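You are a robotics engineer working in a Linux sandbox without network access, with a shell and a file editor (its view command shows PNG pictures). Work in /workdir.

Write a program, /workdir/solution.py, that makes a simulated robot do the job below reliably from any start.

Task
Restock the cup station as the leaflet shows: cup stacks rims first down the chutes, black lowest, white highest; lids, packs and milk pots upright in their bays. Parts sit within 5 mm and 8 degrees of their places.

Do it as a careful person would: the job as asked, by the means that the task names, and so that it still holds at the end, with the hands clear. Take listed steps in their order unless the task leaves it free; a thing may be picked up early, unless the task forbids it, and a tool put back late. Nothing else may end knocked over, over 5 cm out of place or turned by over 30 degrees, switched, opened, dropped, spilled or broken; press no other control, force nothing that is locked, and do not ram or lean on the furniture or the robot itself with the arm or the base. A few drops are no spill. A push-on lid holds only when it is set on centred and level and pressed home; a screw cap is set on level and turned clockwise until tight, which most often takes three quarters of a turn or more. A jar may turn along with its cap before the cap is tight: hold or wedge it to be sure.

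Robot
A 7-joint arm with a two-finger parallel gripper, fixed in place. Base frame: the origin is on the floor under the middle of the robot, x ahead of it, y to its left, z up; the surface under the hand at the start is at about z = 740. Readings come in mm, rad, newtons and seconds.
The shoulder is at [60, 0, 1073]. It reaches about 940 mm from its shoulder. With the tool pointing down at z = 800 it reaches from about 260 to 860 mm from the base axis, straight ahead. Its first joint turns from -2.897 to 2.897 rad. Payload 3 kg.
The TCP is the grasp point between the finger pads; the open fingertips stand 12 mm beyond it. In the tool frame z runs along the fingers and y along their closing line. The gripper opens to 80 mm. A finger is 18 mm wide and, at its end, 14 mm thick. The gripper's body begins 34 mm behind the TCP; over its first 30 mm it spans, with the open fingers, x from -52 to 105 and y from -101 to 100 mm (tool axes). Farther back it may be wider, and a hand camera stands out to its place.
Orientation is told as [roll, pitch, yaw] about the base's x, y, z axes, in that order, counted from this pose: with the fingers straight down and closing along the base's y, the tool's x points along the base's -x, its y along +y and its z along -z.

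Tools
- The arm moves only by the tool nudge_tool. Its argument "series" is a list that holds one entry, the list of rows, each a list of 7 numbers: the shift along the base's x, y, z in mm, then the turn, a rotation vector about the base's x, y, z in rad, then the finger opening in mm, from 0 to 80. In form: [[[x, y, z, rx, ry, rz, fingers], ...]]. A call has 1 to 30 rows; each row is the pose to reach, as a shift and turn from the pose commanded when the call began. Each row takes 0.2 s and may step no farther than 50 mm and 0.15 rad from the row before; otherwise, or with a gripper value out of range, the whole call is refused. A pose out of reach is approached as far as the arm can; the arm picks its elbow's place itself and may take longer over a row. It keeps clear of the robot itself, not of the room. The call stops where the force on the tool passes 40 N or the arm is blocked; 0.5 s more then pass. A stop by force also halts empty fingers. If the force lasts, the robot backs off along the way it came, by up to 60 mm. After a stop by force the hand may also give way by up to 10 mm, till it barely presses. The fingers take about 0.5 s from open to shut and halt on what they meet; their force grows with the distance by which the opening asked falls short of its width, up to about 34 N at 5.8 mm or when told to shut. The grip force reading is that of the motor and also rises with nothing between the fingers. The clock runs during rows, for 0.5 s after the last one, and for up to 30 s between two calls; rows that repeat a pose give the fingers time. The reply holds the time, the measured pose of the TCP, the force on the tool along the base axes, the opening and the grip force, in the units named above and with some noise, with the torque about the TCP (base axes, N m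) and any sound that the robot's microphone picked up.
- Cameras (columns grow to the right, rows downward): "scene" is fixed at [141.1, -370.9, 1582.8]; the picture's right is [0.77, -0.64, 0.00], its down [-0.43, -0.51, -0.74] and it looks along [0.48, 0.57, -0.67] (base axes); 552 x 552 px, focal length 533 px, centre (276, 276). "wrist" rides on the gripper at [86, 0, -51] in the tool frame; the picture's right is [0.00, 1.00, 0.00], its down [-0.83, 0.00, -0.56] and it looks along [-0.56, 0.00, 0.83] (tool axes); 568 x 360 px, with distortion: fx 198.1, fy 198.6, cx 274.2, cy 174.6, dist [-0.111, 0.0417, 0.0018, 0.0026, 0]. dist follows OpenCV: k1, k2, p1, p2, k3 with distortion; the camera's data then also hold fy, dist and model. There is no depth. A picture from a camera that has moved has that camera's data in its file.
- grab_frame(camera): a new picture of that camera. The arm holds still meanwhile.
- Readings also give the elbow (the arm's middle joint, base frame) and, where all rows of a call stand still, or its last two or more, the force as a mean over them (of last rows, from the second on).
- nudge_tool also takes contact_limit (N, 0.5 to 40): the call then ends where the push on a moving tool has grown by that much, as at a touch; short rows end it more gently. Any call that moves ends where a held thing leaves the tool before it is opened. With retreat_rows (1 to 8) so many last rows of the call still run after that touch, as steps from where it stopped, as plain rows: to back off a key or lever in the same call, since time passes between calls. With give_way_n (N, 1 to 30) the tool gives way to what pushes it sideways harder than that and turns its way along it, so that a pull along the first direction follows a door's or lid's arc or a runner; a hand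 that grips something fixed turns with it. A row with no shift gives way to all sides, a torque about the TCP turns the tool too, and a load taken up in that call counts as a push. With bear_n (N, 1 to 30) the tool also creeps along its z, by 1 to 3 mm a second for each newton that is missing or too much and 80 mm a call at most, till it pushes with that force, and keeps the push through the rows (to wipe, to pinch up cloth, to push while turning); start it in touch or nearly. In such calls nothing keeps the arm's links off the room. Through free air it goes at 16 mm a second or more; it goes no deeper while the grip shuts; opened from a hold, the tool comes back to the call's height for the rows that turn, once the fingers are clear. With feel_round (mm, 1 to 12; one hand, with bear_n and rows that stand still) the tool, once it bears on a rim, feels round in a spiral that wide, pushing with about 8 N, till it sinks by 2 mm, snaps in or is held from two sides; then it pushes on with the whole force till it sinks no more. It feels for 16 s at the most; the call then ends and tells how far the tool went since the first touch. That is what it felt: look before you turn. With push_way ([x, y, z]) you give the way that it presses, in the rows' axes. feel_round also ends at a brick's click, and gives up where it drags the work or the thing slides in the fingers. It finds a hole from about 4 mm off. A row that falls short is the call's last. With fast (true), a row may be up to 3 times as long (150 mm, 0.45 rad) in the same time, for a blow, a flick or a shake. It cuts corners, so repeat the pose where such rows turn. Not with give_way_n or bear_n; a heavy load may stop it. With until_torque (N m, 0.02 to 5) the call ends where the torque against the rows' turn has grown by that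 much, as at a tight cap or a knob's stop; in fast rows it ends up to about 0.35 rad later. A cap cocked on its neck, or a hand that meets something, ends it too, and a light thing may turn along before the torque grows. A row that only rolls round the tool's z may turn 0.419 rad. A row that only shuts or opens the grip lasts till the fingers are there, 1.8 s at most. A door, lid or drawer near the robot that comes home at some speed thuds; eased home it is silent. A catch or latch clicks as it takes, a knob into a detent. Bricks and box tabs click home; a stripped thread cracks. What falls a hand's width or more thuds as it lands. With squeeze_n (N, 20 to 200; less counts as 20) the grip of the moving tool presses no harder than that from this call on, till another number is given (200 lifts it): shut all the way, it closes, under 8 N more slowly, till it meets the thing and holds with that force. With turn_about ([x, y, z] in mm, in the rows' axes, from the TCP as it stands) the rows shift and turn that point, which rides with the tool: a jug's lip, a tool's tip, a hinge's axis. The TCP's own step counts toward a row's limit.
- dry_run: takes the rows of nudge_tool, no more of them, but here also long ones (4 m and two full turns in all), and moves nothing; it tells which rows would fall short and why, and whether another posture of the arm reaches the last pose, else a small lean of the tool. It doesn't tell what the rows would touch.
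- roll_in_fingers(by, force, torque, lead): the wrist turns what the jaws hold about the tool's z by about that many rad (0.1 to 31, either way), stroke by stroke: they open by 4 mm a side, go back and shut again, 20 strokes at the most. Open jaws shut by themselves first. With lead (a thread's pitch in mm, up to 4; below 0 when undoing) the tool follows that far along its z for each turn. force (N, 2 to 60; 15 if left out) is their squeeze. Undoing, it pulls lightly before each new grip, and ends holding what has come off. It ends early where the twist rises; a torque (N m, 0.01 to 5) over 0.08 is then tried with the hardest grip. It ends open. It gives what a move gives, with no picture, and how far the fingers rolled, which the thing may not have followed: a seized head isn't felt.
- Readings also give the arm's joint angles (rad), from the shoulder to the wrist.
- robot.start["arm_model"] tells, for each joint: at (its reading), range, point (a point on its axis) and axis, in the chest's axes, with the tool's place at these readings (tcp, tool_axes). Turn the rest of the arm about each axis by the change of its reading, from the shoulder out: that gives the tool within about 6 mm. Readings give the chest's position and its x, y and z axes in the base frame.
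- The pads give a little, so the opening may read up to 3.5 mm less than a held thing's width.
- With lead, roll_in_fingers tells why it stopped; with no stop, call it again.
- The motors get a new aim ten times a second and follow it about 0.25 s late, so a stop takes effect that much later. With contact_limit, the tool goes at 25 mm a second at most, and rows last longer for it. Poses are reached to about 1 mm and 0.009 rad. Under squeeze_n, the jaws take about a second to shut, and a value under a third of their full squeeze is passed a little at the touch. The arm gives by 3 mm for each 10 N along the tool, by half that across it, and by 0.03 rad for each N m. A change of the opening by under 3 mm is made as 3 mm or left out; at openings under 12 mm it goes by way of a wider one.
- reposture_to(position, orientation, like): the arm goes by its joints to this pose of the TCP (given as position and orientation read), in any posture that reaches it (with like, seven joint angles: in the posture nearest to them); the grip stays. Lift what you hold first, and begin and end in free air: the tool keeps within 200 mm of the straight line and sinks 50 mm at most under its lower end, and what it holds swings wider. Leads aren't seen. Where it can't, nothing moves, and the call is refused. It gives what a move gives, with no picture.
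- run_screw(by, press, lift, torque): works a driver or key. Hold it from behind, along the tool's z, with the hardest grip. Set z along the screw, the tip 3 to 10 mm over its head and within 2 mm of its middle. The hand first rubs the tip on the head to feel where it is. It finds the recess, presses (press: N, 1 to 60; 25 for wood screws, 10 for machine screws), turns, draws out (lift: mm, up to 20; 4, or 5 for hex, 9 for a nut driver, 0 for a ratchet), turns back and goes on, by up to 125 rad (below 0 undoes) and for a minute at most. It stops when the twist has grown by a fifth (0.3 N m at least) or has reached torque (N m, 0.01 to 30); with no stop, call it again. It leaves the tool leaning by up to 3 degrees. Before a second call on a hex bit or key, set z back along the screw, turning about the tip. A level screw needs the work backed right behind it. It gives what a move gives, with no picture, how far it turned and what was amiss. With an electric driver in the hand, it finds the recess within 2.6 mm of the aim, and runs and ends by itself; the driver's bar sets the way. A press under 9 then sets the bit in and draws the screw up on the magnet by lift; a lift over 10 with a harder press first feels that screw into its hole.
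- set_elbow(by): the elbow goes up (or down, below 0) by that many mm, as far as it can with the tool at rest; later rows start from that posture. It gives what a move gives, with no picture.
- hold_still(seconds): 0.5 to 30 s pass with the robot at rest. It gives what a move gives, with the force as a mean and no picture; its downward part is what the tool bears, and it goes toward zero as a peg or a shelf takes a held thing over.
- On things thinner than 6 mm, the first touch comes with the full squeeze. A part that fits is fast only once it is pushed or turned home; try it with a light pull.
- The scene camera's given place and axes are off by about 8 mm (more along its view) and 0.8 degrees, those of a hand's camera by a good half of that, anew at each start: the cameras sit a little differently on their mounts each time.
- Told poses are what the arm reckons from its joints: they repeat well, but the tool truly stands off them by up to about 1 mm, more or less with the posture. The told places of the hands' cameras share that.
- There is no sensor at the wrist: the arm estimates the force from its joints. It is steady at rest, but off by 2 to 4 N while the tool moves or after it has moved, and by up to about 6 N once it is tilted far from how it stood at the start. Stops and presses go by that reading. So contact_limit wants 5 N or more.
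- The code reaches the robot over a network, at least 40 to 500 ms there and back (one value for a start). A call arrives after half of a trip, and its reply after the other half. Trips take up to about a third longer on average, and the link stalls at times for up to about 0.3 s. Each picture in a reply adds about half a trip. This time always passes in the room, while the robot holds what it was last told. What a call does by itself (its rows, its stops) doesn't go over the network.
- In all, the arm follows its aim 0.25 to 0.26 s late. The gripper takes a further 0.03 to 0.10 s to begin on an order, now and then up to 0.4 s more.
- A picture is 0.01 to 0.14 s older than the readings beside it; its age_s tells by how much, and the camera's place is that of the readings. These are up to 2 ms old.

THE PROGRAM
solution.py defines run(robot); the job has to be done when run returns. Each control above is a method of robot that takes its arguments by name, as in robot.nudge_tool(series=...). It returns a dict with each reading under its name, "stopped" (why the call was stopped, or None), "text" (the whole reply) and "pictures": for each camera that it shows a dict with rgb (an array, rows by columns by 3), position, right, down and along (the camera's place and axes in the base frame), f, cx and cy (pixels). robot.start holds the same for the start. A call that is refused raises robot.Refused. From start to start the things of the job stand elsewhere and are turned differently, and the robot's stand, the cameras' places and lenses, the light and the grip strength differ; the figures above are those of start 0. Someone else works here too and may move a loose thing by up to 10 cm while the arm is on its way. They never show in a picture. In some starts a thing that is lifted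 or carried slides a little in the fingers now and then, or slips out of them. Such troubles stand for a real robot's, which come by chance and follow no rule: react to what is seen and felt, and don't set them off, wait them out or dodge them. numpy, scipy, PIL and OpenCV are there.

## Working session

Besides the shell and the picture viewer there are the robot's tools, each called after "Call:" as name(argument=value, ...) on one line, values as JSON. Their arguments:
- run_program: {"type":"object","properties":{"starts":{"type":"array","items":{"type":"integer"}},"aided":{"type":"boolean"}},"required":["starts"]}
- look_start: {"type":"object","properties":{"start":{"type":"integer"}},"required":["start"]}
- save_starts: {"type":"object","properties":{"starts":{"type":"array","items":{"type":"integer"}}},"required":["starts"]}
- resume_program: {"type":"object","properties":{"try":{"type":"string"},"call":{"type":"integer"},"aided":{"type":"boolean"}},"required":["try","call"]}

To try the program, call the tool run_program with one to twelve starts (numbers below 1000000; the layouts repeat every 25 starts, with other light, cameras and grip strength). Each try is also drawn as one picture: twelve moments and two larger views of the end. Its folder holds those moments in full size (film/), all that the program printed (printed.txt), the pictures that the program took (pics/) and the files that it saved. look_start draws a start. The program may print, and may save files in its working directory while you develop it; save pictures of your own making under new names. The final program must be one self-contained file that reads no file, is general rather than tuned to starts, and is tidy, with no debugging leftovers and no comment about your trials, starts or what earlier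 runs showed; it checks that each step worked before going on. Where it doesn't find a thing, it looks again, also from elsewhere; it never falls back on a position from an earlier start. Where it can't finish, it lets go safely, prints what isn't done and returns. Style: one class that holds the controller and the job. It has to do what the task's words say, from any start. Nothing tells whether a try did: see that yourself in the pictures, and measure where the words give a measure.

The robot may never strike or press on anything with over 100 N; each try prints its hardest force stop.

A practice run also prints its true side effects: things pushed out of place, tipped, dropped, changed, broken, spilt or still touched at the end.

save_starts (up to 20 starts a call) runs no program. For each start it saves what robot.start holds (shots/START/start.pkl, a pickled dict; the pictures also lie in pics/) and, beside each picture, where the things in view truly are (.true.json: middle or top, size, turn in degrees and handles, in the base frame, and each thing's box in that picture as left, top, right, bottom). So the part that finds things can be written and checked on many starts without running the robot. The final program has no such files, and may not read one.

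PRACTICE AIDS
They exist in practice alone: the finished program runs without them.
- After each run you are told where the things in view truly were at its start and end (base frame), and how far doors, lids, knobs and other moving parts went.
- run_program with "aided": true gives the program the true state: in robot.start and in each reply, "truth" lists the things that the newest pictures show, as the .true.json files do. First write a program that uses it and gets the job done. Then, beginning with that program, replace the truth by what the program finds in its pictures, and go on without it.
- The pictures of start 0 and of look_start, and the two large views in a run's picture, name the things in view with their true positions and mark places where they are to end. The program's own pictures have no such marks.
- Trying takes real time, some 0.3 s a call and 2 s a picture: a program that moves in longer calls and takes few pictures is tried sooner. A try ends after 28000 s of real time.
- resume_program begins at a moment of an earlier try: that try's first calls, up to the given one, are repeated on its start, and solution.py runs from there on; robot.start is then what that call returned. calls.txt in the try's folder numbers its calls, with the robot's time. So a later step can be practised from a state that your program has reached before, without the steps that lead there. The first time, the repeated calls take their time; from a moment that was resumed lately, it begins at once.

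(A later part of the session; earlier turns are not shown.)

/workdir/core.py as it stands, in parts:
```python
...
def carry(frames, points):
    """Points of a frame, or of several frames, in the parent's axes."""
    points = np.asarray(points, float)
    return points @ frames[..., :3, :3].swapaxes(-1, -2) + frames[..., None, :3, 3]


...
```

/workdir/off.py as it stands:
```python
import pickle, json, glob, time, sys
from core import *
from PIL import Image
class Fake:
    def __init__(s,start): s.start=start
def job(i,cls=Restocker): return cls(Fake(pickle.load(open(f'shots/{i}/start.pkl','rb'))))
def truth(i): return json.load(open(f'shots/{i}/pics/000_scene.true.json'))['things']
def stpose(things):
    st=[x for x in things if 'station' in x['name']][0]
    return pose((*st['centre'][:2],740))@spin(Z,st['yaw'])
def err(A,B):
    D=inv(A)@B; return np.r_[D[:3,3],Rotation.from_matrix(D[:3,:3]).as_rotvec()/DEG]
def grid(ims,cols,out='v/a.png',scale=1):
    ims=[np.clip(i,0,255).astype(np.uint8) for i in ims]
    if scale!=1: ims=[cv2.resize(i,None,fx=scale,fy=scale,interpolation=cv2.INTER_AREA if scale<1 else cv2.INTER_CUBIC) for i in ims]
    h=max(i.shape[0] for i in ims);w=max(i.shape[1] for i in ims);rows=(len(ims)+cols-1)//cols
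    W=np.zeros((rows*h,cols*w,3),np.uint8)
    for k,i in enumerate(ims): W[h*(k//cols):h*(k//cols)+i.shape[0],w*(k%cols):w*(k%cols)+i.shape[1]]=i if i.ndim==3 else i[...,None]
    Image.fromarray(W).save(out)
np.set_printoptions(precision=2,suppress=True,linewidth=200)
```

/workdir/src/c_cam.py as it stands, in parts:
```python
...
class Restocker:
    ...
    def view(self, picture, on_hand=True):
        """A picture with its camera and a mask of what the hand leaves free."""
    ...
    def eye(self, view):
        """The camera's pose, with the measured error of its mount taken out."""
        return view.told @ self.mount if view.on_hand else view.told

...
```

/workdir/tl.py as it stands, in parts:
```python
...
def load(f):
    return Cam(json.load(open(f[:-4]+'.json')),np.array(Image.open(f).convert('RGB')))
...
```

Call:
run_program(starts=[1,2,3,4,5,6,7,8,9,10,11,12], aided=true)

```text
start 1: the program ran to its end; ended at 62 s after 35 calls; force stops 0; side effects: none; picture: runs/009_start1/film.png
truly, at the start (base frame, mm): cup station middle [531.0, 269.0, 837.0], turned -91.0 degrees; black espresso cup stack middle [521.0, 533.0, 808.0], turned -104.0 degrees; brown espresso cup stack middle [647.0, 612.0, 808.0], turned 133.0 degrees; white espresso cup stack middle [331.0, 647.0, 808.0], turned -102.0 degrees; black espresso cup stack middle [494.0, 707.0, 808.0], turned 44.0 degrees; brown espresso cup stack middle [396.0, 543.0, 808.0], turned -105.0 degrees; white espresso cup stack middle [541.0, 618.0, 808.0], turned -88.0 degrees; black espresso lid stack middle [363.0, -140.0, 763.0], turned -98.0 degrees; white espresso lid stack middle [380.0, -22.0, 763.0], turned -91.0 degrees; black espresso lid stack middle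 [299.0, -53.0, 763.0], turned -94.0 degrees; stirrer pack middle [540.0, -25.0, 789.0], turned -104.0 degrees; stirrer pack middle [558.0, -110.0, 789.0], turned 20.0 degrees; sugar pack middle [458.0, -81.0, 789.0], turned 55.0 degrees; sugar pack middle [456.0, -7.0, 789.0], turned -18.0 degrees; coffee pack middle [411.0, -248.0, 789.0], turned -51.0 degrees; coffee pack middle [531.0, -219.0, 789.0], turned -55.0 degrees
truly, at the end (base frame, mm): cup station middle [531.0, 269.0, 837.0], turned -91.0 degrees; black espresso cup stack middle [521.0, 533.0, 808.0], turned -104.0 degrees; brown espresso cup stack middle [647.0, 612.0, 808.0], turned 133.0 degrees; white espresso cup stack middle [331.0, 647.0, 808.0], turned -102.0 degrees; black espresso cup stack middle [494.0, 707.0, 808.0], turned 44.0 degrees; brown espresso cup stack middle [396.0, 543.0, 808.0], turned -105.0 degrees; white espresso cup stack middle [541.0, 618.0, 808.0], turned -88.0 degrees; black espresso lid stack middle [363.0, -140.0, 763.0], turned -98.0 degrees; white espresso lid stack middle [380.0, -22.0, 763.0], turned -91.0 degrees; black espresso lid stack middle [299.0, -53.0, 763.0], turned -94.0 degrees; stirrer pack middle [540.0, -25.0, 789.0], turned -104.0 degrees; stirrer pack middle [558.0, -110.0, 789.0], turned 20.0 degrees; sugar pack middle [458.0, -81.0, 789.0], turned 55.0 degrees; sugar pack middle [456.0, -7.0, 789.0], turned -18.0 degrees; coffee pack middle [411.0, -248.0, 789.0], turned -51.0 degrees; coffee pack middle [531.0, -219.0, 789.0], turned -55.0 degrees
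[1, 1, 1, 1, 1, 1, 1, 1, 1, 1, 1, 1, 1, 1, 1] 26 61.4

start 2: the program ran to its end; ended at 61 s after 35 calls; force stops 0; side effects: none; picture: runs/009_start2/film.png
truly, at the start (base frame, mm): cup station middle [507.0, -186.0, 837.0], turned -136.0 degrees; black espresso cup stack middle [726.0, 42.0, 808.0], turned -138.0 degrees; brown espresso cup stack middle [851.0, 53.0, 808.0], turned 21.0 degrees; white espresso cup stack middle [680.0, 189.0, 808.0], turned 122.0 degrees; black espresso cup stack middle [768.0, -77.0, 808.0], turned 135.0 degrees; brown espresso cup stack middle [540.0, 113.0, 808.0], turned -71.0 degrees; white espresso cup stack middle [759.0, 117.0, 808.0], turned -137.0 degrees; black espresso lid stack middle [119.0, -427.0, 763.0], turned 20.0 degrees; white espresso lid stack middle [136.0, -297.0, 763.0], turned -34.0 degrees; black espresso lid stack middle [245.0, -189.0, 763.0], turned 12.0 degrees; stirrer pack middle [399.0, -51.0, 789.0], turned -140.0 degrees; stirrer pack middle [166.0, -564.0, 789.0], turned -173.0 degrees; sugar pack middle [351.0, -491.0, 789.0], turned 126.0 degrees; sugar pack middle [191.0, -363.0, 789.0], turned -111.0 degrees; coffee pack middle [468.0, -514.0, 789.0], turned -120.0 degrees; coffee pack middle [439.0, -591.0, 789.0], turned 78.0 degrees
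truly, at the end (base frame, mm): cup station middle [507.0, -186.0, 837.0], turned -136.0 degrees; black espresso cup stack middle [726.0, 42.0, 808.0], turned -138.0 degrees; white espresso cup stack middle [680.0, 189.0, 808.0], turned 122.0 degrees; black espresso cup stack middle [768.0, -77.0, 808.0], turned 135.0 degrees; brown espresso cup stack middle [540.0, 113.0, 808.0], turned -71.0 degrees; white espresso cup stack middle [759.0, 117.0, 808.0], turned -137.0 degrees; black espresso lid stack middle [119.0, -427.0, 763.0], turned 20.0 degrees; white espresso lid stack middle [136.0, -297.0, 763.0], turned -34.0 degrees; black espresso lid stack middle [245.0, -189.0, 763.0], turned 12.0 degrees; stirrer pack middle [399.0, -51.0, 789.0], turned -140.0 degrees; stirrer pack middle [166.0, -564.0, 789.0], turned -173.0 degrees; sugar pack middle [351.0, -491.0, 789.0], turned 126.0 degrees; sugar pack middle [191.0, -363.0, 789.0], turned -111.0 degrees; coffee pack middle [468.0, -514.0, 789.0], turned -120.0 degrees; coffee pack middle [439.0, -591.0, 789.0], turned 78.0 degrees; milk pot middle [452.0, 51.0, 753.0], turned 118.0 degrees
[1, 1, 1, 1, 1, 1, 1, 1, 1, 1, 1, 1, 1, 1, 1] 26 60.6

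start 3: the program ran to its end; ended at 49 s after 35 calls; force stops 0; side effects: none; picture: runs/009_start3/film.png
truly, at the start (base frame, mm): cup station middle [538.0, 243.0, 837.0], turned -88.0 degrees; black espresso cup stack middle [527.0, 521.0, 808.0], turned -93.0 degrees; brown espresso cup stack middle [632.0, 655.0, 808.0], turned -170.0 degrees; white espresso cup stack middle [436.0, 666.0, 808.0], turned -60.0 degrees; black espresso cup stack middle [722.0, 534.0, 808.0], turned -144.0 degrees; brown espresso cup stack middle [442.0, 519.0, 808.0], turned -91.0 degrees; white espresso cup stack middle [624.0, 567.0, 808.0], turned -70.0 degrees; black espresso lid stack middle [364.0, -163.0, 763.0], turned 48.0 degrees; white espresso lid stack middle [454.0, -43.0, 763.0], turned -96.0 degrees; black espresso lid stack middle [359.0, 52.0, 763.0], turned 174.0 degrees; stirrer pack middle [636.0, -86.0, 789.0], turned -144.0 degrees; stirrer pack middle [478.0, -127.0, 789.0], turned -54.0 degrees; sugar pack middle [542.0, -243.0, 789.0], turned -85.0 degrees; sugar pack middle [558.0, -112.0, 789.0], turned 71.0 degrees; coffee pack middle [653.0, -11.0, 789.0], turned -137.0 degrees; coffee pack middle [552.0, -52.0, 789.0], turned 92.0 degrees
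truly, at the end (base frame, mm): cup station middle [538.0, 243.0, 837.0], turned -88.0 degrees; black espresso cup stack middle [527.0, 521.0, 808.0], turned -93.0 degrees; brown espresso cup stack middle [632.0, 655.0, 808.0], turned -170.0 degrees; white espresso cup stack middle [436.0, 666.0, 808.0], turned -60.0 degrees; black espresso cup stack middle [722.0, 534.0, 808.0], turned -144.0 degrees; brown espresso cup stack middle [442.0, 519.0, 808.0], turned -91.0 degrees; white espresso cup stack middle [624.0, 567.0, 808.0], turned -70.0 degrees; black espresso lid stack middle [364.0, -163.0, 763.0], turned 48.0 degrees; white espresso lid stack middle [454.0, -43.0, 763.0], turned -96.0 degrees; black espresso lid stack middle [359.0, 52.0, 763.0], turned 174.0 degrees; stirrer pack middle [636.0, -86.0, 789.0], turned -144.0 degrees; stirrer pack middle [478.0, -127.0, 789.0], turned -54.0 degrees; sugar pack middle [542.0, -243.0, 789.0], turned -85.0 degrees; sugar pack middle [558.0, -112.0, 789.0], turned 71.0 degrees; coffee pack middle [653.0, -11.0, 789.0], turned -137.0 degrees; coffee pack middle [552.0, -52.0, 789.0], turned 92.0 degrees
[1, 1, 1, 1, 1, 1, 1, 1, 1, 1, 1, 1, 1, 1, 1] 25 48.5

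start 4: the program ran to its end; ended at 48 s after 34 calls; force stops 0; side effects: none; picture: runs/009_start4/film.png
truly, at the start (base frame, mm): cup station middle [588.0, 260.0, 837.0], turned -90.0 degrees; black espresso cup stack middle [607.0, 525.0, 808.0], turned -68.0 degrees; brown espresso cup stack middle [666.0, 678.0, 808.0], turned -91.0 degrees; white espresso cup stack middle [461.0, 633.0, 808.0], turned 158.0 degrees; black espresso cup stack middle [693.0, 554.0, 808.0], turned 172.0 degrees; brown espresso cup stack middle [517.0, 532.0, 808.0], turned -83.0 degrees; white espresso cup stack middle [565.0, 627.0, 808.0], turned -119.0 degrees; black espresso lid stack middle [497.0, -143.0, 763.0], turned 104.0 degrees; white espresso lid stack middle [407.0, 136.0, 763.0], turned -80.0 degrees; black espresso lid stack middle [414.0, 35.0, 763.0], turned -123.0 degrees; stirrer pack middle [435.0, 311.0, 789.0], turned 108.0 degrees; stirrer pack middle [752.0, -122.0, 789.0], turned -25.0 degrees; sugar pack middle [736.0, 73.0, 789.0], turned 173.0 degrees; sugar pack middle [604.0, -148.0, 789.0], turned 55.0 degrees; coffee pack middle [653.0, -50.0, 789.0], turned 63.0 degrees; coffee pack middle [722.0, 13.0, 789.0], turned -71.0 degrees
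truly, at the end (base frame, mm): cup station middle [588.0, 260.0, 837.0], turned -90.0 degrees; black espresso cup stack middle [607.0, 525.0, 808.0], turned -68.0 degrees; brown espresso cup stack middle [666.0, 678.0, 808.0], turned -91.0 degrees; white espresso cup stack middle [461.0, 633.0, 808.0], turned 158.0 degrees; black espresso cup stack middle [693.0, 554.0, 808.0], turned 172.0 degrees; brown espresso cup stack middle [517.0, 532.0, 808.0], turned -83.0 degrees; white espresso cup stack middle [565.0, 627.0, 808.0], turned -119.0 degrees; black espresso lid stack middle [497.0, -143.0, 763.0], turned 104.0 degrees; white espresso lid stack middle [407.0, 136.0, 763.0], turned -80.0 degrees; black espresso lid stack middle [414.0, 35.0, 763.0], turned -123.0 degrees; stirrer pack middle [435.0, 311.0, 789.0], turned 108.0 degrees; stirrer pack middle [752.0, -122.0, 789.0], turned -25.0 degrees; sugar pack middle [736.0, 73.0, 789.0], turned 173.0 degrees; sugar pack middle [604.0, -148.0, 789.0], turned 55.0 degrees; coffee pack middle [653.0, -50.0, 789.0], turned 63.0 degrees; coffee pack middle [722.0, 13.0, 789.0], turned -71.0 degrees
[1, 1, 1, 1, 1, 1, 1, 1, 1, 1, 1, 1, 1, 1, 1] 25 48.1

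start 5: the program ran to its end; ended at 48 s after 35 calls; force stops 0; side effects: none; picture: runs/009_start5/film.png
truly, at the start (base frame, mm): cup station middle [574.0, -208.0, 837.0], turned -138.0 degrees; black espresso cup stack middle [752.0, -15.0, 808.0], turned -137.0 degrees; brown espresso cup stack middle [831.0, 135.0, 808.0], turned -71.0 degrees; white espresso cup stack middle [722.0, 160.0, 808.0], turned 66.0 degrees; black espresso cup stack middle [859.0, -71.0, 808.0], turned -167.0 degrees; brown espresso cup stack middle [682.0, 70.0, 808.0], turned -121.0 degrees; white espresso cup stack middle [826.0, 18.0, 808.0], turned -135.0 degrees; black espresso lid stack middle [290.0, -537.0, 763.0], turned 67.0 degrees; white espresso lid stack middle [320.0, -389.0, 763.0], turned -149.0 degrees; black espresso lid stack middle [222.0, -290.0, 763.0], turned -144.0 degrees; stirrer pack middle [427.0, -425.0, 789.0], turned 111.0 degrees; stirrer pack middle [473.0, -502.0, 789.0], turned -82.0 degrees; sugar pack middle [127.0, -468.0, 789.0], turned 72.0 degrees; sugar pack middle [315.0, -189.0, 789.0], turned -34.0 degrees; coffee pack middle [204.0, -581.0, 789.0], turned 1.0 degrees; coffee pack middle [149.0, -344.0, 789.0], turned -7.0 degrees
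truly, at the end (base frame, mm): cup station middle [574.0, -208.0, 837.0], turned -138.0 degrees; black espresso cup stack middle [752.0, -15.0, 808.0], turned -137.0 degrees; brown espresso cup stack middle [831.0, 135.0, 808.0], turned -71.0 degrees; white espresso cup stack middle [722.0, 160.0, 808.0], turned 66.0 degrees; black espresso cup stack middle [859.0, -71.0, 808.0], turned -167.0 degrees; brown espresso cup stack middle [682.0, 70.0, 808.0], turned -121.0 degrees; white espresso cup stack middle [826.0, 18.0, 808.0], turned -135.0 degrees; black espresso lid stack middle [290.0, -537.0, 763.0], turned 67.0 degrees; white espresso lid stack middle [320.0, -389.0, 763.0], turned -149.0 degrees; black espresso lid stack middle [222.0, -290.0, 763.0], turned -144.0 degrees; stirrer pack middle [427.0, -425.0, 789.0], turned 111.0 degrees; stirrer pack middle [473.0, -502.0, 789.0], turned -82.0 degrees; sugar pack middle [127.0, -468.0, 789.0], turned 72.0 degrees; sugar pack middle [315.0, -189.0, 789.0], turned -34.0 degrees; coffee pack middle [204.0, -581.0, 789.0], turned 1.0 degrees; coffee pack middle [149.0, -344.0, 789.0], turned -7.0 degrees
[1, 1, 1, 1, 1, 1, 1, 1, 1, 1, 1, 1, 1, 1, 1] 25 47.5

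start 6: the program ran to its end; ended at 48 s after 32 calls; force stops 0; side effects: none; picture: runs/009_start6/film.png
truly, at the start (base frame, mm): cup station middle [441.0, 371.0, 837.0], turned -45.0 degrees; black espresso cup stack middle [344.0, 645.0, 808.0], turned -28.0 degrees; brown espresso cup stack middle [265.0, 699.0, 808.0], turned -61.0 degrees; white espresso cup stack middle [95.0, 610.0, 808.0], turned -60.0 degrees; black espresso cup stack middle [428.0, 802.0, 808.0], turned 21.0 degrees; brown espresso cup stack middle [260.0, 575.0, 808.0], turned 122.0 degrees; white espresso cup stack middle [180.0, 665.0, 808.0], turned -55.0 degrees; black espresso lid stack middle [643.0, 127.0, 763.0], turned -40.0 degrees; white espresso lid stack middle [601.0, -33.0, 763.0], turned -89.0 degrees; black espresso lid stack middle [526.0, 46.0, 763.0], turned -51.0 degrees; stirrer pack middle [734.0, -21.0, 789.0], turned 128.0 degrees; stirrer pack middle [799.0, 173.0, 789.0], turned 143.0 degrees; sugar pack middle [811.0, 377.0, 789.0], turned 141.0 degrees; sugar pack middle [860.0, 332.0, 789.0], turned -6.0 degrees; coffee pack middle [703.0, 321.0, 789.0], turned -176.0 degrees; coffee pack middle [544.0, 486.0, 789.0], turned 53.0 degrees
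truly, at the end (base frame, mm): cup station middle [441.0, 371.0, 837.0], turned -45.0 degrees; black espresso lid stack middle [643.0, 127.0, 763.0], turned -40.0 degrees; white espresso lid stack middle [601.0, -33.0, 763.0], turned -89.0 degrees; black espresso lid stack middle [526.0, 46.0, 763.0], turned -51.0 degrees; stirrer pack middle [734.0, -21.0, 789.0], turned 128.0 degrees; stirrer pack middle [799.0, 173.0, 789.0], turned 143.0 degrees; sugar pack middle [811.0, 377.0, 789.0], turned 141.0 degrees; sugar pack middle [860.0, 332.0, 789.0], turned -6.0 degrees; coffee pack middle [703.0, 321.0, 789.0], turned -176.0 degrees; coffee pack middle [544.0, 486.0, 789.0], turned 53.0 degrees; milk pot middle [197.0, 344.0, 753.0], turned -153.0 degrees; milk pot middle [329.0, 258.0, 753.0], turned -2.0 degrees; milk pot middle [371.0, 194.0, 753.0], turned 174.0 degrees; milk pot middle [444.0, 115.0, 753.0], turned -7.0 degrees; leaflet middle [650.0, 579.0, 973.0], turned -45.0 degrees
[1, 1, 1, 1, 1, 1, 1, 1, 1, 1, 1, 1, 1, 1, 1] 24 47.8

start 7: the program ran to its end; ended at 62 s after 36 calls; force stops 0; side effects: none; picture: runs/009_start7/film.png
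truly, at the start (base frame, mm): cup station middle [350.0, -474.0, 837.0], turned 180.0 degrees; black espresso cup stack middle [606.0, -528.0, 808.0], turned -178.0 degrees; brown espresso cup stack middle [777.0, -574.0, 808.0], turned -103.0 degrees; white espresso cup stack middle [723.0, -382.0, 808.0], turned 98.0 degrees; black espresso cup stack middle [633.0, -611.0, 808.0], turned 32.0 degrees; brown espresso cup stack middle [635.0, -404.0, 808.0], turned -154.0 degrees; white espresso cup stack middle [721.0, -464.0, 808.0], turned -175.0 degrees; black espresso lid stack middle [-55.0, -379.0, 763.0], turned 143.0 degrees; white espresso lid stack middle [75.0, -383.0, 763.0], turned 166.0 degrees; black espresso lid stack middle [82.0, -289.0, 763.0], turned 170.0 degrees; stirrer pack middle [175.0, -618.0, 789.0], turned 80.0 degrees; stirrer pack middle [-32.0, -702.0, 789.0], turned 134.0 degrees; sugar pack middle [10.0, -528.0, 789.0], turned 164.0 degrees; sugar pack middle [75.0, -502.0, 789.0], turned 178.0 degrees; coffee pack middle [77.0, -652.0, 789.0], turned -99.0 degrees; coffee pack middle [-39.0, -460.0, 789.0], turned -67.0 degrees
truly, at the end (base frame, mm): cup station middle [350.0, -474.0, 837.0], turned 180.0 degrees; black espresso cup stack middle [606.0, -528.0, 808.0], turned -178.0 degrees; brown espresso cup stack middle [777.0, -574.0, 808.0], turned -103.0 degrees; white espresso cup stack middle [723.0, -382.0, 808.0], turned 98.0 degrees; black espresso cup stack middle [633.0, -611.0, 808.0], turned 32.0 degrees; brown espresso cup stack middle [635.0, -404.0, 808.0], turned -154.0 degrees; white espresso cup stack middle [721.0, -464.0, 808.0], turned -175.0 degrees; black espresso lid stack middle [-55.0,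 -379.0, 763.0], turned 143.0 degrees; white espresso lid stack middle [75.0, -383.0, 763.0], turned 166.0 degrees; black espresso lid stack middle [82.0, -289.0, 763.0], turned 170.0 degrees; stirrer pack middle [175.0, -618.0, 789.0], turned 80.0 degrees; stirrer pack middle [-32.0, -702.0, 789.0], turned 134.0 degrees; sugar pack middle [10.0, -528.0, 789.0], turned 164.0 degrees; sugar pack middle [75.0, -502.0, 789.0], turned 178.0 degrees; coffee pack middle [77.0, -652.0, 789.0], turned -99.0 degrees; coffee pack middle [-39.0, -460.0, 789.0], turned -67.0 degrees
[1, 1, 1, 1, 1, 1, 1, 1, 1, 1, 1, 1, 1, 1, 1] 26 61.8

start 8: the program ran to its end; ended at 41 s after 31 calls; force stops 0; side effects: none; picture: runs/009_start8/film.png
truly, at the start (base frame, mm): cup station middle [512.0, 300.0, 837.0], turned -45.0 degrees; black espresso cup stack middle [368.0, 578.0, 808.0], turned -34.0 degrees; brown espresso cup stack middle [242.0, 678.0, 808.0], turned 130.0 degrees; white espresso cup stack middle [198.0, 498.0, 808.0], turned -47.0 degrees; black espresso cup stack middle [418.0, 740.0, 808.0], turned -147.0 degrees; brown espresso cup stack middle [227.0, 334.0, 808.0], turned 137.0 degrees; white espresso cup stack middle [305.0, 513.0, 808.0], turned -17.0 degrees; black espresso lid stack middle [733.0, -43.0, 763.0], turned 111.0 degrees; white espresso lid stack middle [507.0, 35.0, 763.0], turned -41.0 degrees; black espresso lid stack middle [642.0, 36.0, 763.0], turned -43.0 degrees; stirrer pack middle [779.0, 255.0, 790.0], turned -34.0 degrees; stirrer pack middle [753.0, 161.0, 789.0], turned 76.0 degrees; sugar pack middle [813.0, -112.0, 789.0], turned 87.0 degrees; sugar pack middle [887.0, 288.0, 789.0], turned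 -102.0 degrees; coffee pack middle [447.0, 119.0, 789.0], turned 53.0 degrees; coffee pack middle [798.0, 27.0, 789.0], turned 126.0 degrees
truly, at the end (base frame, mm): cup station middle [512.0, 300.0, 837.0], turned -45.0 degrees; black espresso cup stack middle [368.0, 578.0, 808.0], turned -34.0 degrees; brown espresso cup stack middle [242.0, 678.0, 808.0], turned 130.0 degrees; white espresso cup stack middle [198.0, 498.0, 808.0], turned -47.0 degrees; black espresso cup stack middle [418.0, 740.0, 808.0], turned -147.0 degrees; brown espresso cup stack middle [227.0, 334.0, 808.0], turned 137.0 degrees; white espresso cup stack middle [305.0, 513.0, 808.0], turned -17.0 degrees; black espresso lid stack middle [733.0, -43.0, 763.0], turned 111.0 degrees; white espresso lid stack middle [507.0, 35.0, 763.0], turned -41.0 degrees; black espresso lid stack middle [642.0, 36.0, 763.0], turned -43.0 degrees; stirrer pack middle [779.0, 255.0, 790.0], turned -34.0 degrees; stirrer pack middle [753.0, 161.0, 789.0], turned 76.0 degrees; sugar pack middle [813.0, -112.0, 789.0], turned 87.0 degrees; sugar pack middle [887.0, 288.0, 789.0], turned -102.0 degrees; coffee pack middle [447.0, 119.0, 789.0], turned 53.0 degrees; coffee pack middle [798.0, 27.0, 789.0], turned 126.0 degrees
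[1, 1, 1, 1, 1, 1, 1, 1, 1, 1, 1, 1, 1, 1, 1] 21 41.2

start 9: the program ran to its end; ended at 49 s after 36 calls; force stops 0; side effects: none; picture: runs/009_start9/film.png
truly, at the start (base frame, mm): cup station middle [474.0, 150.0, 837.0], turned -90.0 degrees; black espresso cup stack middle [554.0, 420.0, 808.0], turned -118.0 degrees; brown espresso cup stack middle [567.0, 521.0, 808.0], turned -82.0 degrees; white espresso cup stack middle [293.0, 424.0, 808.0], turned -95.0 degrees; black espresso cup stack middle [686.0, 458.0, 808.0], turned 35.0 degrees; brown espresso cup stack middle [429.0, 438.0, 808.0], turned -92.0 degrees; white espresso cup stack middle [474.0, 557.0, 808.0], turned -95.0 degrees; black espresso lid stack middle [346.0, -241.0, 763.0], turned 174.0 degrees; white espresso lid stack middle [478.0, -145.0, 763.0], turned -62.0 degrees; black espresso lid stack middle [319.0, -132.0, 763.0], turned -113.0 degrees; stirrer pack middle [732.0, -225.0, 789.0], turned 77.0 degrees; stirrer pack middle [274.0, -254.0, 789.0], turned -90.0 degrees; sugar pack middle [556.0, -230.0, 789.0], turned -13.0 degrees; sugar pack middle [626.0, 6.0, 789.0], turned -77.0 degrees; coffee pack middle [663.0, -173.0, 789.0], turned 50.0 degrees; coffee pack middle [623.0, -359.0, 789.0], turned 150.0 degrees
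truly, at the end (base frame, mm): cup station middle [474.0, 150.0, 837.0], turned -90.0 degrees; brown espresso cup stack middle [567.0, 521.0, 808.0], turned -82.0 degrees; white espresso cup stack middle [293.0, 424.0, 808.0], turned -95.0 degrees; black espresso cup stack middle [686.0, 458.0, 808.0], turned 35.0 degrees; brown espresso cup stack middle [429.0, 438.0, 808.0], turned -92.0 degrees; white espresso cup stack middle [474.0, 557.0, 808.0], turned -95.0 degrees; black espresso lid stack middle [346.0, -241.0, 763.0], turned 174.0 degrees; white espresso lid stack middle [478.0, -145.0, 763.0], turned -62.0 degrees; black espresso lid stack middle [319.0, -132.0, 763.0], turned -113.0 degrees; stirrer pack middle [732.0, -225.0, 789.0], turned 77.0 degrees; stirrer pack middle [274.0, -254.0, 789.0], turned -90.0 degrees; sugar pack middle [556.0, -230.0, 789.0], turned -13.0 degrees; sugar pack middle [626.0, 6.0, 789.0], turned -77.0 degrees; coffee pack middle [663.0, -173.0, 789.0], turned 50.0 degrees; coffee pack middle [623.0, -359.0, 789.0], turned 150.0 degrees; milk pot middle [337.0, 509.0, 753.0], turned -19.0 degrees
[1, 1, 1, 1, 1, 1, 1, 1, 1, 1, 1, 1, 1, 1, 1] 24 48.4

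start 10: the program ran to its end; ended at 62 s after 35 calls; force stops 0; side effects: none; picture: runs/009_start10/film.png
truly, at the start (base frame, mm): cup station middle [568.0, 192.0, 837.0], turned -89.0 degrees; black espresso cup stack middle [618.0, 472.0, 808.0], turned -86.0 degrees; brown espresso cup stack middle [775.0, 563.0, 808.0], turned 176.0 degrees; white espresso cup stack middle [457.0, 564.0, 808.0], turned -57.0 degrees; black espresso cup stack middle [734.0, 472.0, 808.0], turned 57.0 degrees; brown espresso cup stack middle [536.0, 455.0, 808.0], turned -77.0 degrees; white espresso cup stack middle [567.0, 576.0, 808.0], turned -96.0 degrees; black espresso lid stack middle [570.0, -270.0, 763.0], turned 153.0 degrees; white espresso lid stack middle [355.0, -197.0, 763.0], turned 95.0 degrees; black espresso lid stack middle [389.0, -49.0, 763.0], turned -103.0 degrees; stirrer pack middle [735.0, -49.0, 789.0], turned -79.0 degrees; stirrer pack middle [724.0, 31.0, 789.0], turned -83.0 degrees; sugar pack middle [750.0, -247.0, 789.0], turned -87.0 degrees; sugar pack middle [802.0, -116.0, 789.0], turned 28.0 degrees; coffee pack middle [501.0, -69.0, 789.0], turned 171.0 degrees; coffee pack middle [613.0, -108.0, 789.0], turned 63.0 degrees
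truly, at the end (base frame, mm): cup station middle [568.0, 192.0, 837.0], turned -89.0 degrees; black espresso cup stack middle [618.0, 472.0, 808.0], turned -86.0 degrees; brown espresso cup stack middle [775.0, 563.0, 808.0], turned 176.0 degrees; white espresso cup stack middle [457.0, 564.0, 808.0], turned -57.0 degrees; black espresso cup stack middle [734.0, 472.0, 808.0], turned 57.0 degrees; brown espresso cup stack middle [536.0, 455.0, 808.0], turned -77.0 degrees; white espresso cup stack middle [567.0, 576.0, 808.0], turned -96.0 degrees; black espresso lid stack middle [570.0, -270.0, 763.0], turned 153.0 degrees; white espresso lid stack middle [355.0, -197.0, 763.0], turned 95.0 degrees; black espresso lid stack middle [389.0, -49.0, 763.0], turned -103.0 degrees; stirrer pack middle [735.0, -49.0, 789.0], turned -79.0 degrees; stirrer pack middle [724.0, 31.0, 789.0], turned -83.0 degrees; sugar pack middle [750.0, -247.0, 789.0], turned -87.0 degrees; sugar pack middle [802.0, -116.0, 789.0], turned 28.0 degrees; coffee pack middle [501.0, -69.0, 789.0], turned 171.0 degrees; coffee pack middle [613.0, -108.0, 789.0], turned 63.0 degrees
[1, 1, 1, 1, 1, 1, 1, 1, 1, 1, 1, 1, 1, 1, 1] 27 60.8

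start 11: the program ran to its end; ended at 49 s after 31 calls; force stops 0; side effects: none; picture: runs/009_start11/film.png
truly, at the start (base frame, mm): cup station middle [506.0, 369.0, 837.0], turned -44.0 degrees; black espresso cup stack middle [342.0, 577.0, 808.0], turned -38.0 degrees; brown espresso cup stack middle [353.0, 788.0, 808.0], turned 138.0 degrees; white espresso cup stack middle [161.0, 526.0, 808.0], turned -36.0 degrees; black espresso cup stack middle [394.0, 671.0, 808.0], turned -71.0 degrees; brown espresso cup stack middle [257.0, 496.0, 808.0], turned -33.0 degrees; white espresso cup stack middle [205.0, 629.0, 808.0], turned -58.0 degrees; black espresso lid stack middle [829.0, 74.0, 763.0], turned 120.0 degrees; white espresso lid stack middle [540.0, 88.0, 763.0], turned 36.0 degrees; black espresso lid stack middle [617.0, -15.0, 763.0], turned -127.0 degrees; stirrer pack middle [900.0, 302.0, 789.0], turned -28.0 degrees; stirrer pack middle [776.0, 165.0, 789.0], turned -55.0 degrees; sugar pack middle [794.0, 266.0, 789.0], turned 31.0 degrees; sugar pack middle [782.0, -14.0, 789.0], turned -5.0 degrees; coffee pack middle [737.0, 97.0, 789.0], turned 8.0 degrees; coffee pack middle [680.0, 48.0, 789.0], turned -45.0 degrees
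truly, at the end (base frame, mm): cup station middle [506.0, 369.0, 837.0], turned -44.0 degrees; black espresso cup stack middle [342.0, 577.0, 808.0], turned -38.0 degrees; brown espresso cup stack middle [353.0, 788.0, 808.0], turned 138.0 degrees; white espresso cup stack middle [161.0, 526.0, 808.0], turned -36.0 degrees; black espresso cup stack middle [394.0, 671.0, 808.0], turned -71.0 degrees; brown espresso cup stack middle [257.0, 496.0, 808.0], turned -33.0 degrees; white espresso cup stack middle [205.0, 629.0, 808.0], turned -58.0 degrees; black espresso lid stack middle [829.0, 74.0, 763.0], turned 120.0 degrees; white espresso lid stack middle [540.0, 88.0, 763.0], turned 36.0 degrees; black espresso lid stack middle [617.0, -15.0, 763.0], turned -127.0 degrees; stirrer pack middle [900.0, 302.0, 789.0], turned -28.0 degrees; stirrer pack middle [776.0, 165.0, 789.0], turned -55.0 degrees; sugar pack middle [794.0, 266.0, 789.0], turned 31.0 degrees; sugar pack middle [782.0, -14.0, 789.0], turned -5.0 degrees; coffee pack middle [737.0, 97.0, 789.0], turned 8.0 degrees; coffee pack middle [680.0, 48.0, 789.0], turned -45.0 degrees
[1, 1, 1, 1, 1, 1, 1, 1, 1, 1, 1, 1, 1, 1, 1] 23 48.3

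start 12: the program ran to its end; ended at 41 s after 32 calls; force stops 0; side effects: none; picture: runs/009_start12/film.png
truly, at the start (base frame, mm): cup station middle [441.0, 371.0, 837.0], turned -45.0 degrees; black espresso cup stack middle [311.0, 612.0, 808.0], turned -35.0 degrees; brown espresso cup stack middle [256.0, 681.0, 808.0], turned 44.0 degrees; white espresso cup stack middle [68.0, 565.0, 808.0], turned 35.0 degrees; black espresso cup stack middle [371.0, 777.0, 808.0], turned -54.0 degrees; brown espresso cup stack middle [153.0, 528.0, 808.0], turned -40.0 degrees; white espresso cup stack middle [184.0, 629.0, 808.0], turned -59.0 degrees; black espresso lid stack middle [630.0, 61.0, 763.0], turned -44.0 degrees; white espresso lid stack middle [565.0, 113.0, 763.0], turned -49.0 degrees; black espresso lid stack middle [543.0, 17.0, 763.0], turned -35.0 degrees; stirrer pack middle [581.0, -72.0, 789.0], turned 79.0 degrees; stirrer pack middle [672.0, -53.0, 789.0], turned -29.0 degrees; sugar pack middle [735.0, 131.0, 789.0], turned 133.0 degrees; sugar pack middle [899.0, 278.0, 789.0], turned 65.0 degrees; coffee pack middle [742.0, 272.0, 789.0], turned -68.0 degrees; coffee pack middle [776.0, 32.0, 789.0], turned -161.0 degrees
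truly, at the end (base frame, mm): cup station middle [441.0, 371.0, 837.0], turned -45.0 degrees; white espresso cup stack middle [68.0, 565.0, 808.0], turned 35.0 degrees; black espresso cup stack middle [371.0, 777.0, 808.0], turned -54.0 degrees; brown espresso cup stack middle [153.0, 528.0, 808.0], turned -40.0 degrees; black espresso lid stack middle [630.0, 61.0, 763.0], turned -44.0 degrees; white espresso lid stack middle [565.0, 113.0, 763.0], turned -49.0 degrees; black espresso lid stack middle [543.0, 17.0, 763.0], turned -35.0 degrees; stirrer pack middle [581.0, -72.0, 789.0], turned 79.0 degrees; stirrer pack middle [672.0, -53.0, 789.0], turned -29.0 degrees; sugar pack middle [735.0, 131.0, 789.0], turned 133.0 degrees; sugar pack middle [899.0, 278.0, 789.0], turned 65.0 degrees; coffee pack middle [742.0, 272.0, 789.0], turned -68.0 degrees; coffee pack middle [776.0, 32.0, 789.0], turned -161.0 degrees; milk pot middle [174.0, 373.0, 753.0], turned -159.0 degrees; milk pot middle [280.0, 270.0, 753.0], turned 20.0 degrees; milk pot middle [377.0, 176.0, 753.0], turned -153.0 degrees
[1, 1, 1, 1, 1, 1, 1, 1, 1, 1, 1, 1, 1, 1, 1] 22 41.1
```

```bash
cd /workdir; cat >> off.py <<'E'
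def dataset(path,cls=Restocker):
    d=pickle.load(open(path+'/log.pkl','rb')); j=cls(Fake(d['start'])); vs=[]
    for e in d['log']:
        j.reading=e['reading']; v=j.view(e['picture']); v.tag=e['tag']; v.truth=e.get('truth'); v.entry=e; vs.append(v)
    return j,vs,d
def up(im): return np.ascontiguousarray(im[::-1,::-1])
E
python3 - <<'E'
from off import *
j,vs,d=dataset('runs/009_start5')
grid([up(v.rgb) for v in vs],4,scale=0.85)
for i in range(1,13):
    j,vs,d=dataset(f'runs/009_start{i}'); S=stpose(truth(i)); L=[t for v in vs for t in v.truth if 'leaf' in t['name'] or 'shelf' in t['name']]
    print(i,[(carry(inv(S),[t['centre']])[0].round(),t['size'],(t['yaw']-err(np.eye(4),S)[5]).round(),t['tilt']) for t in L[:1]],{t['name'] for v in vs for t in v.truth}-{t['name'] for t in truth(i)})
E
```

```text
1 [] set()
2 [] set()
3 [] set()
4 [] {'milk pot'}
5 [] set()
6 [] set()
7 [] set()
8 [] {'milk pot'}
9 [] {'milk pot'}
10 [] set()
11 [] {'milk pot'}
12 [] {'milk pot'}
```

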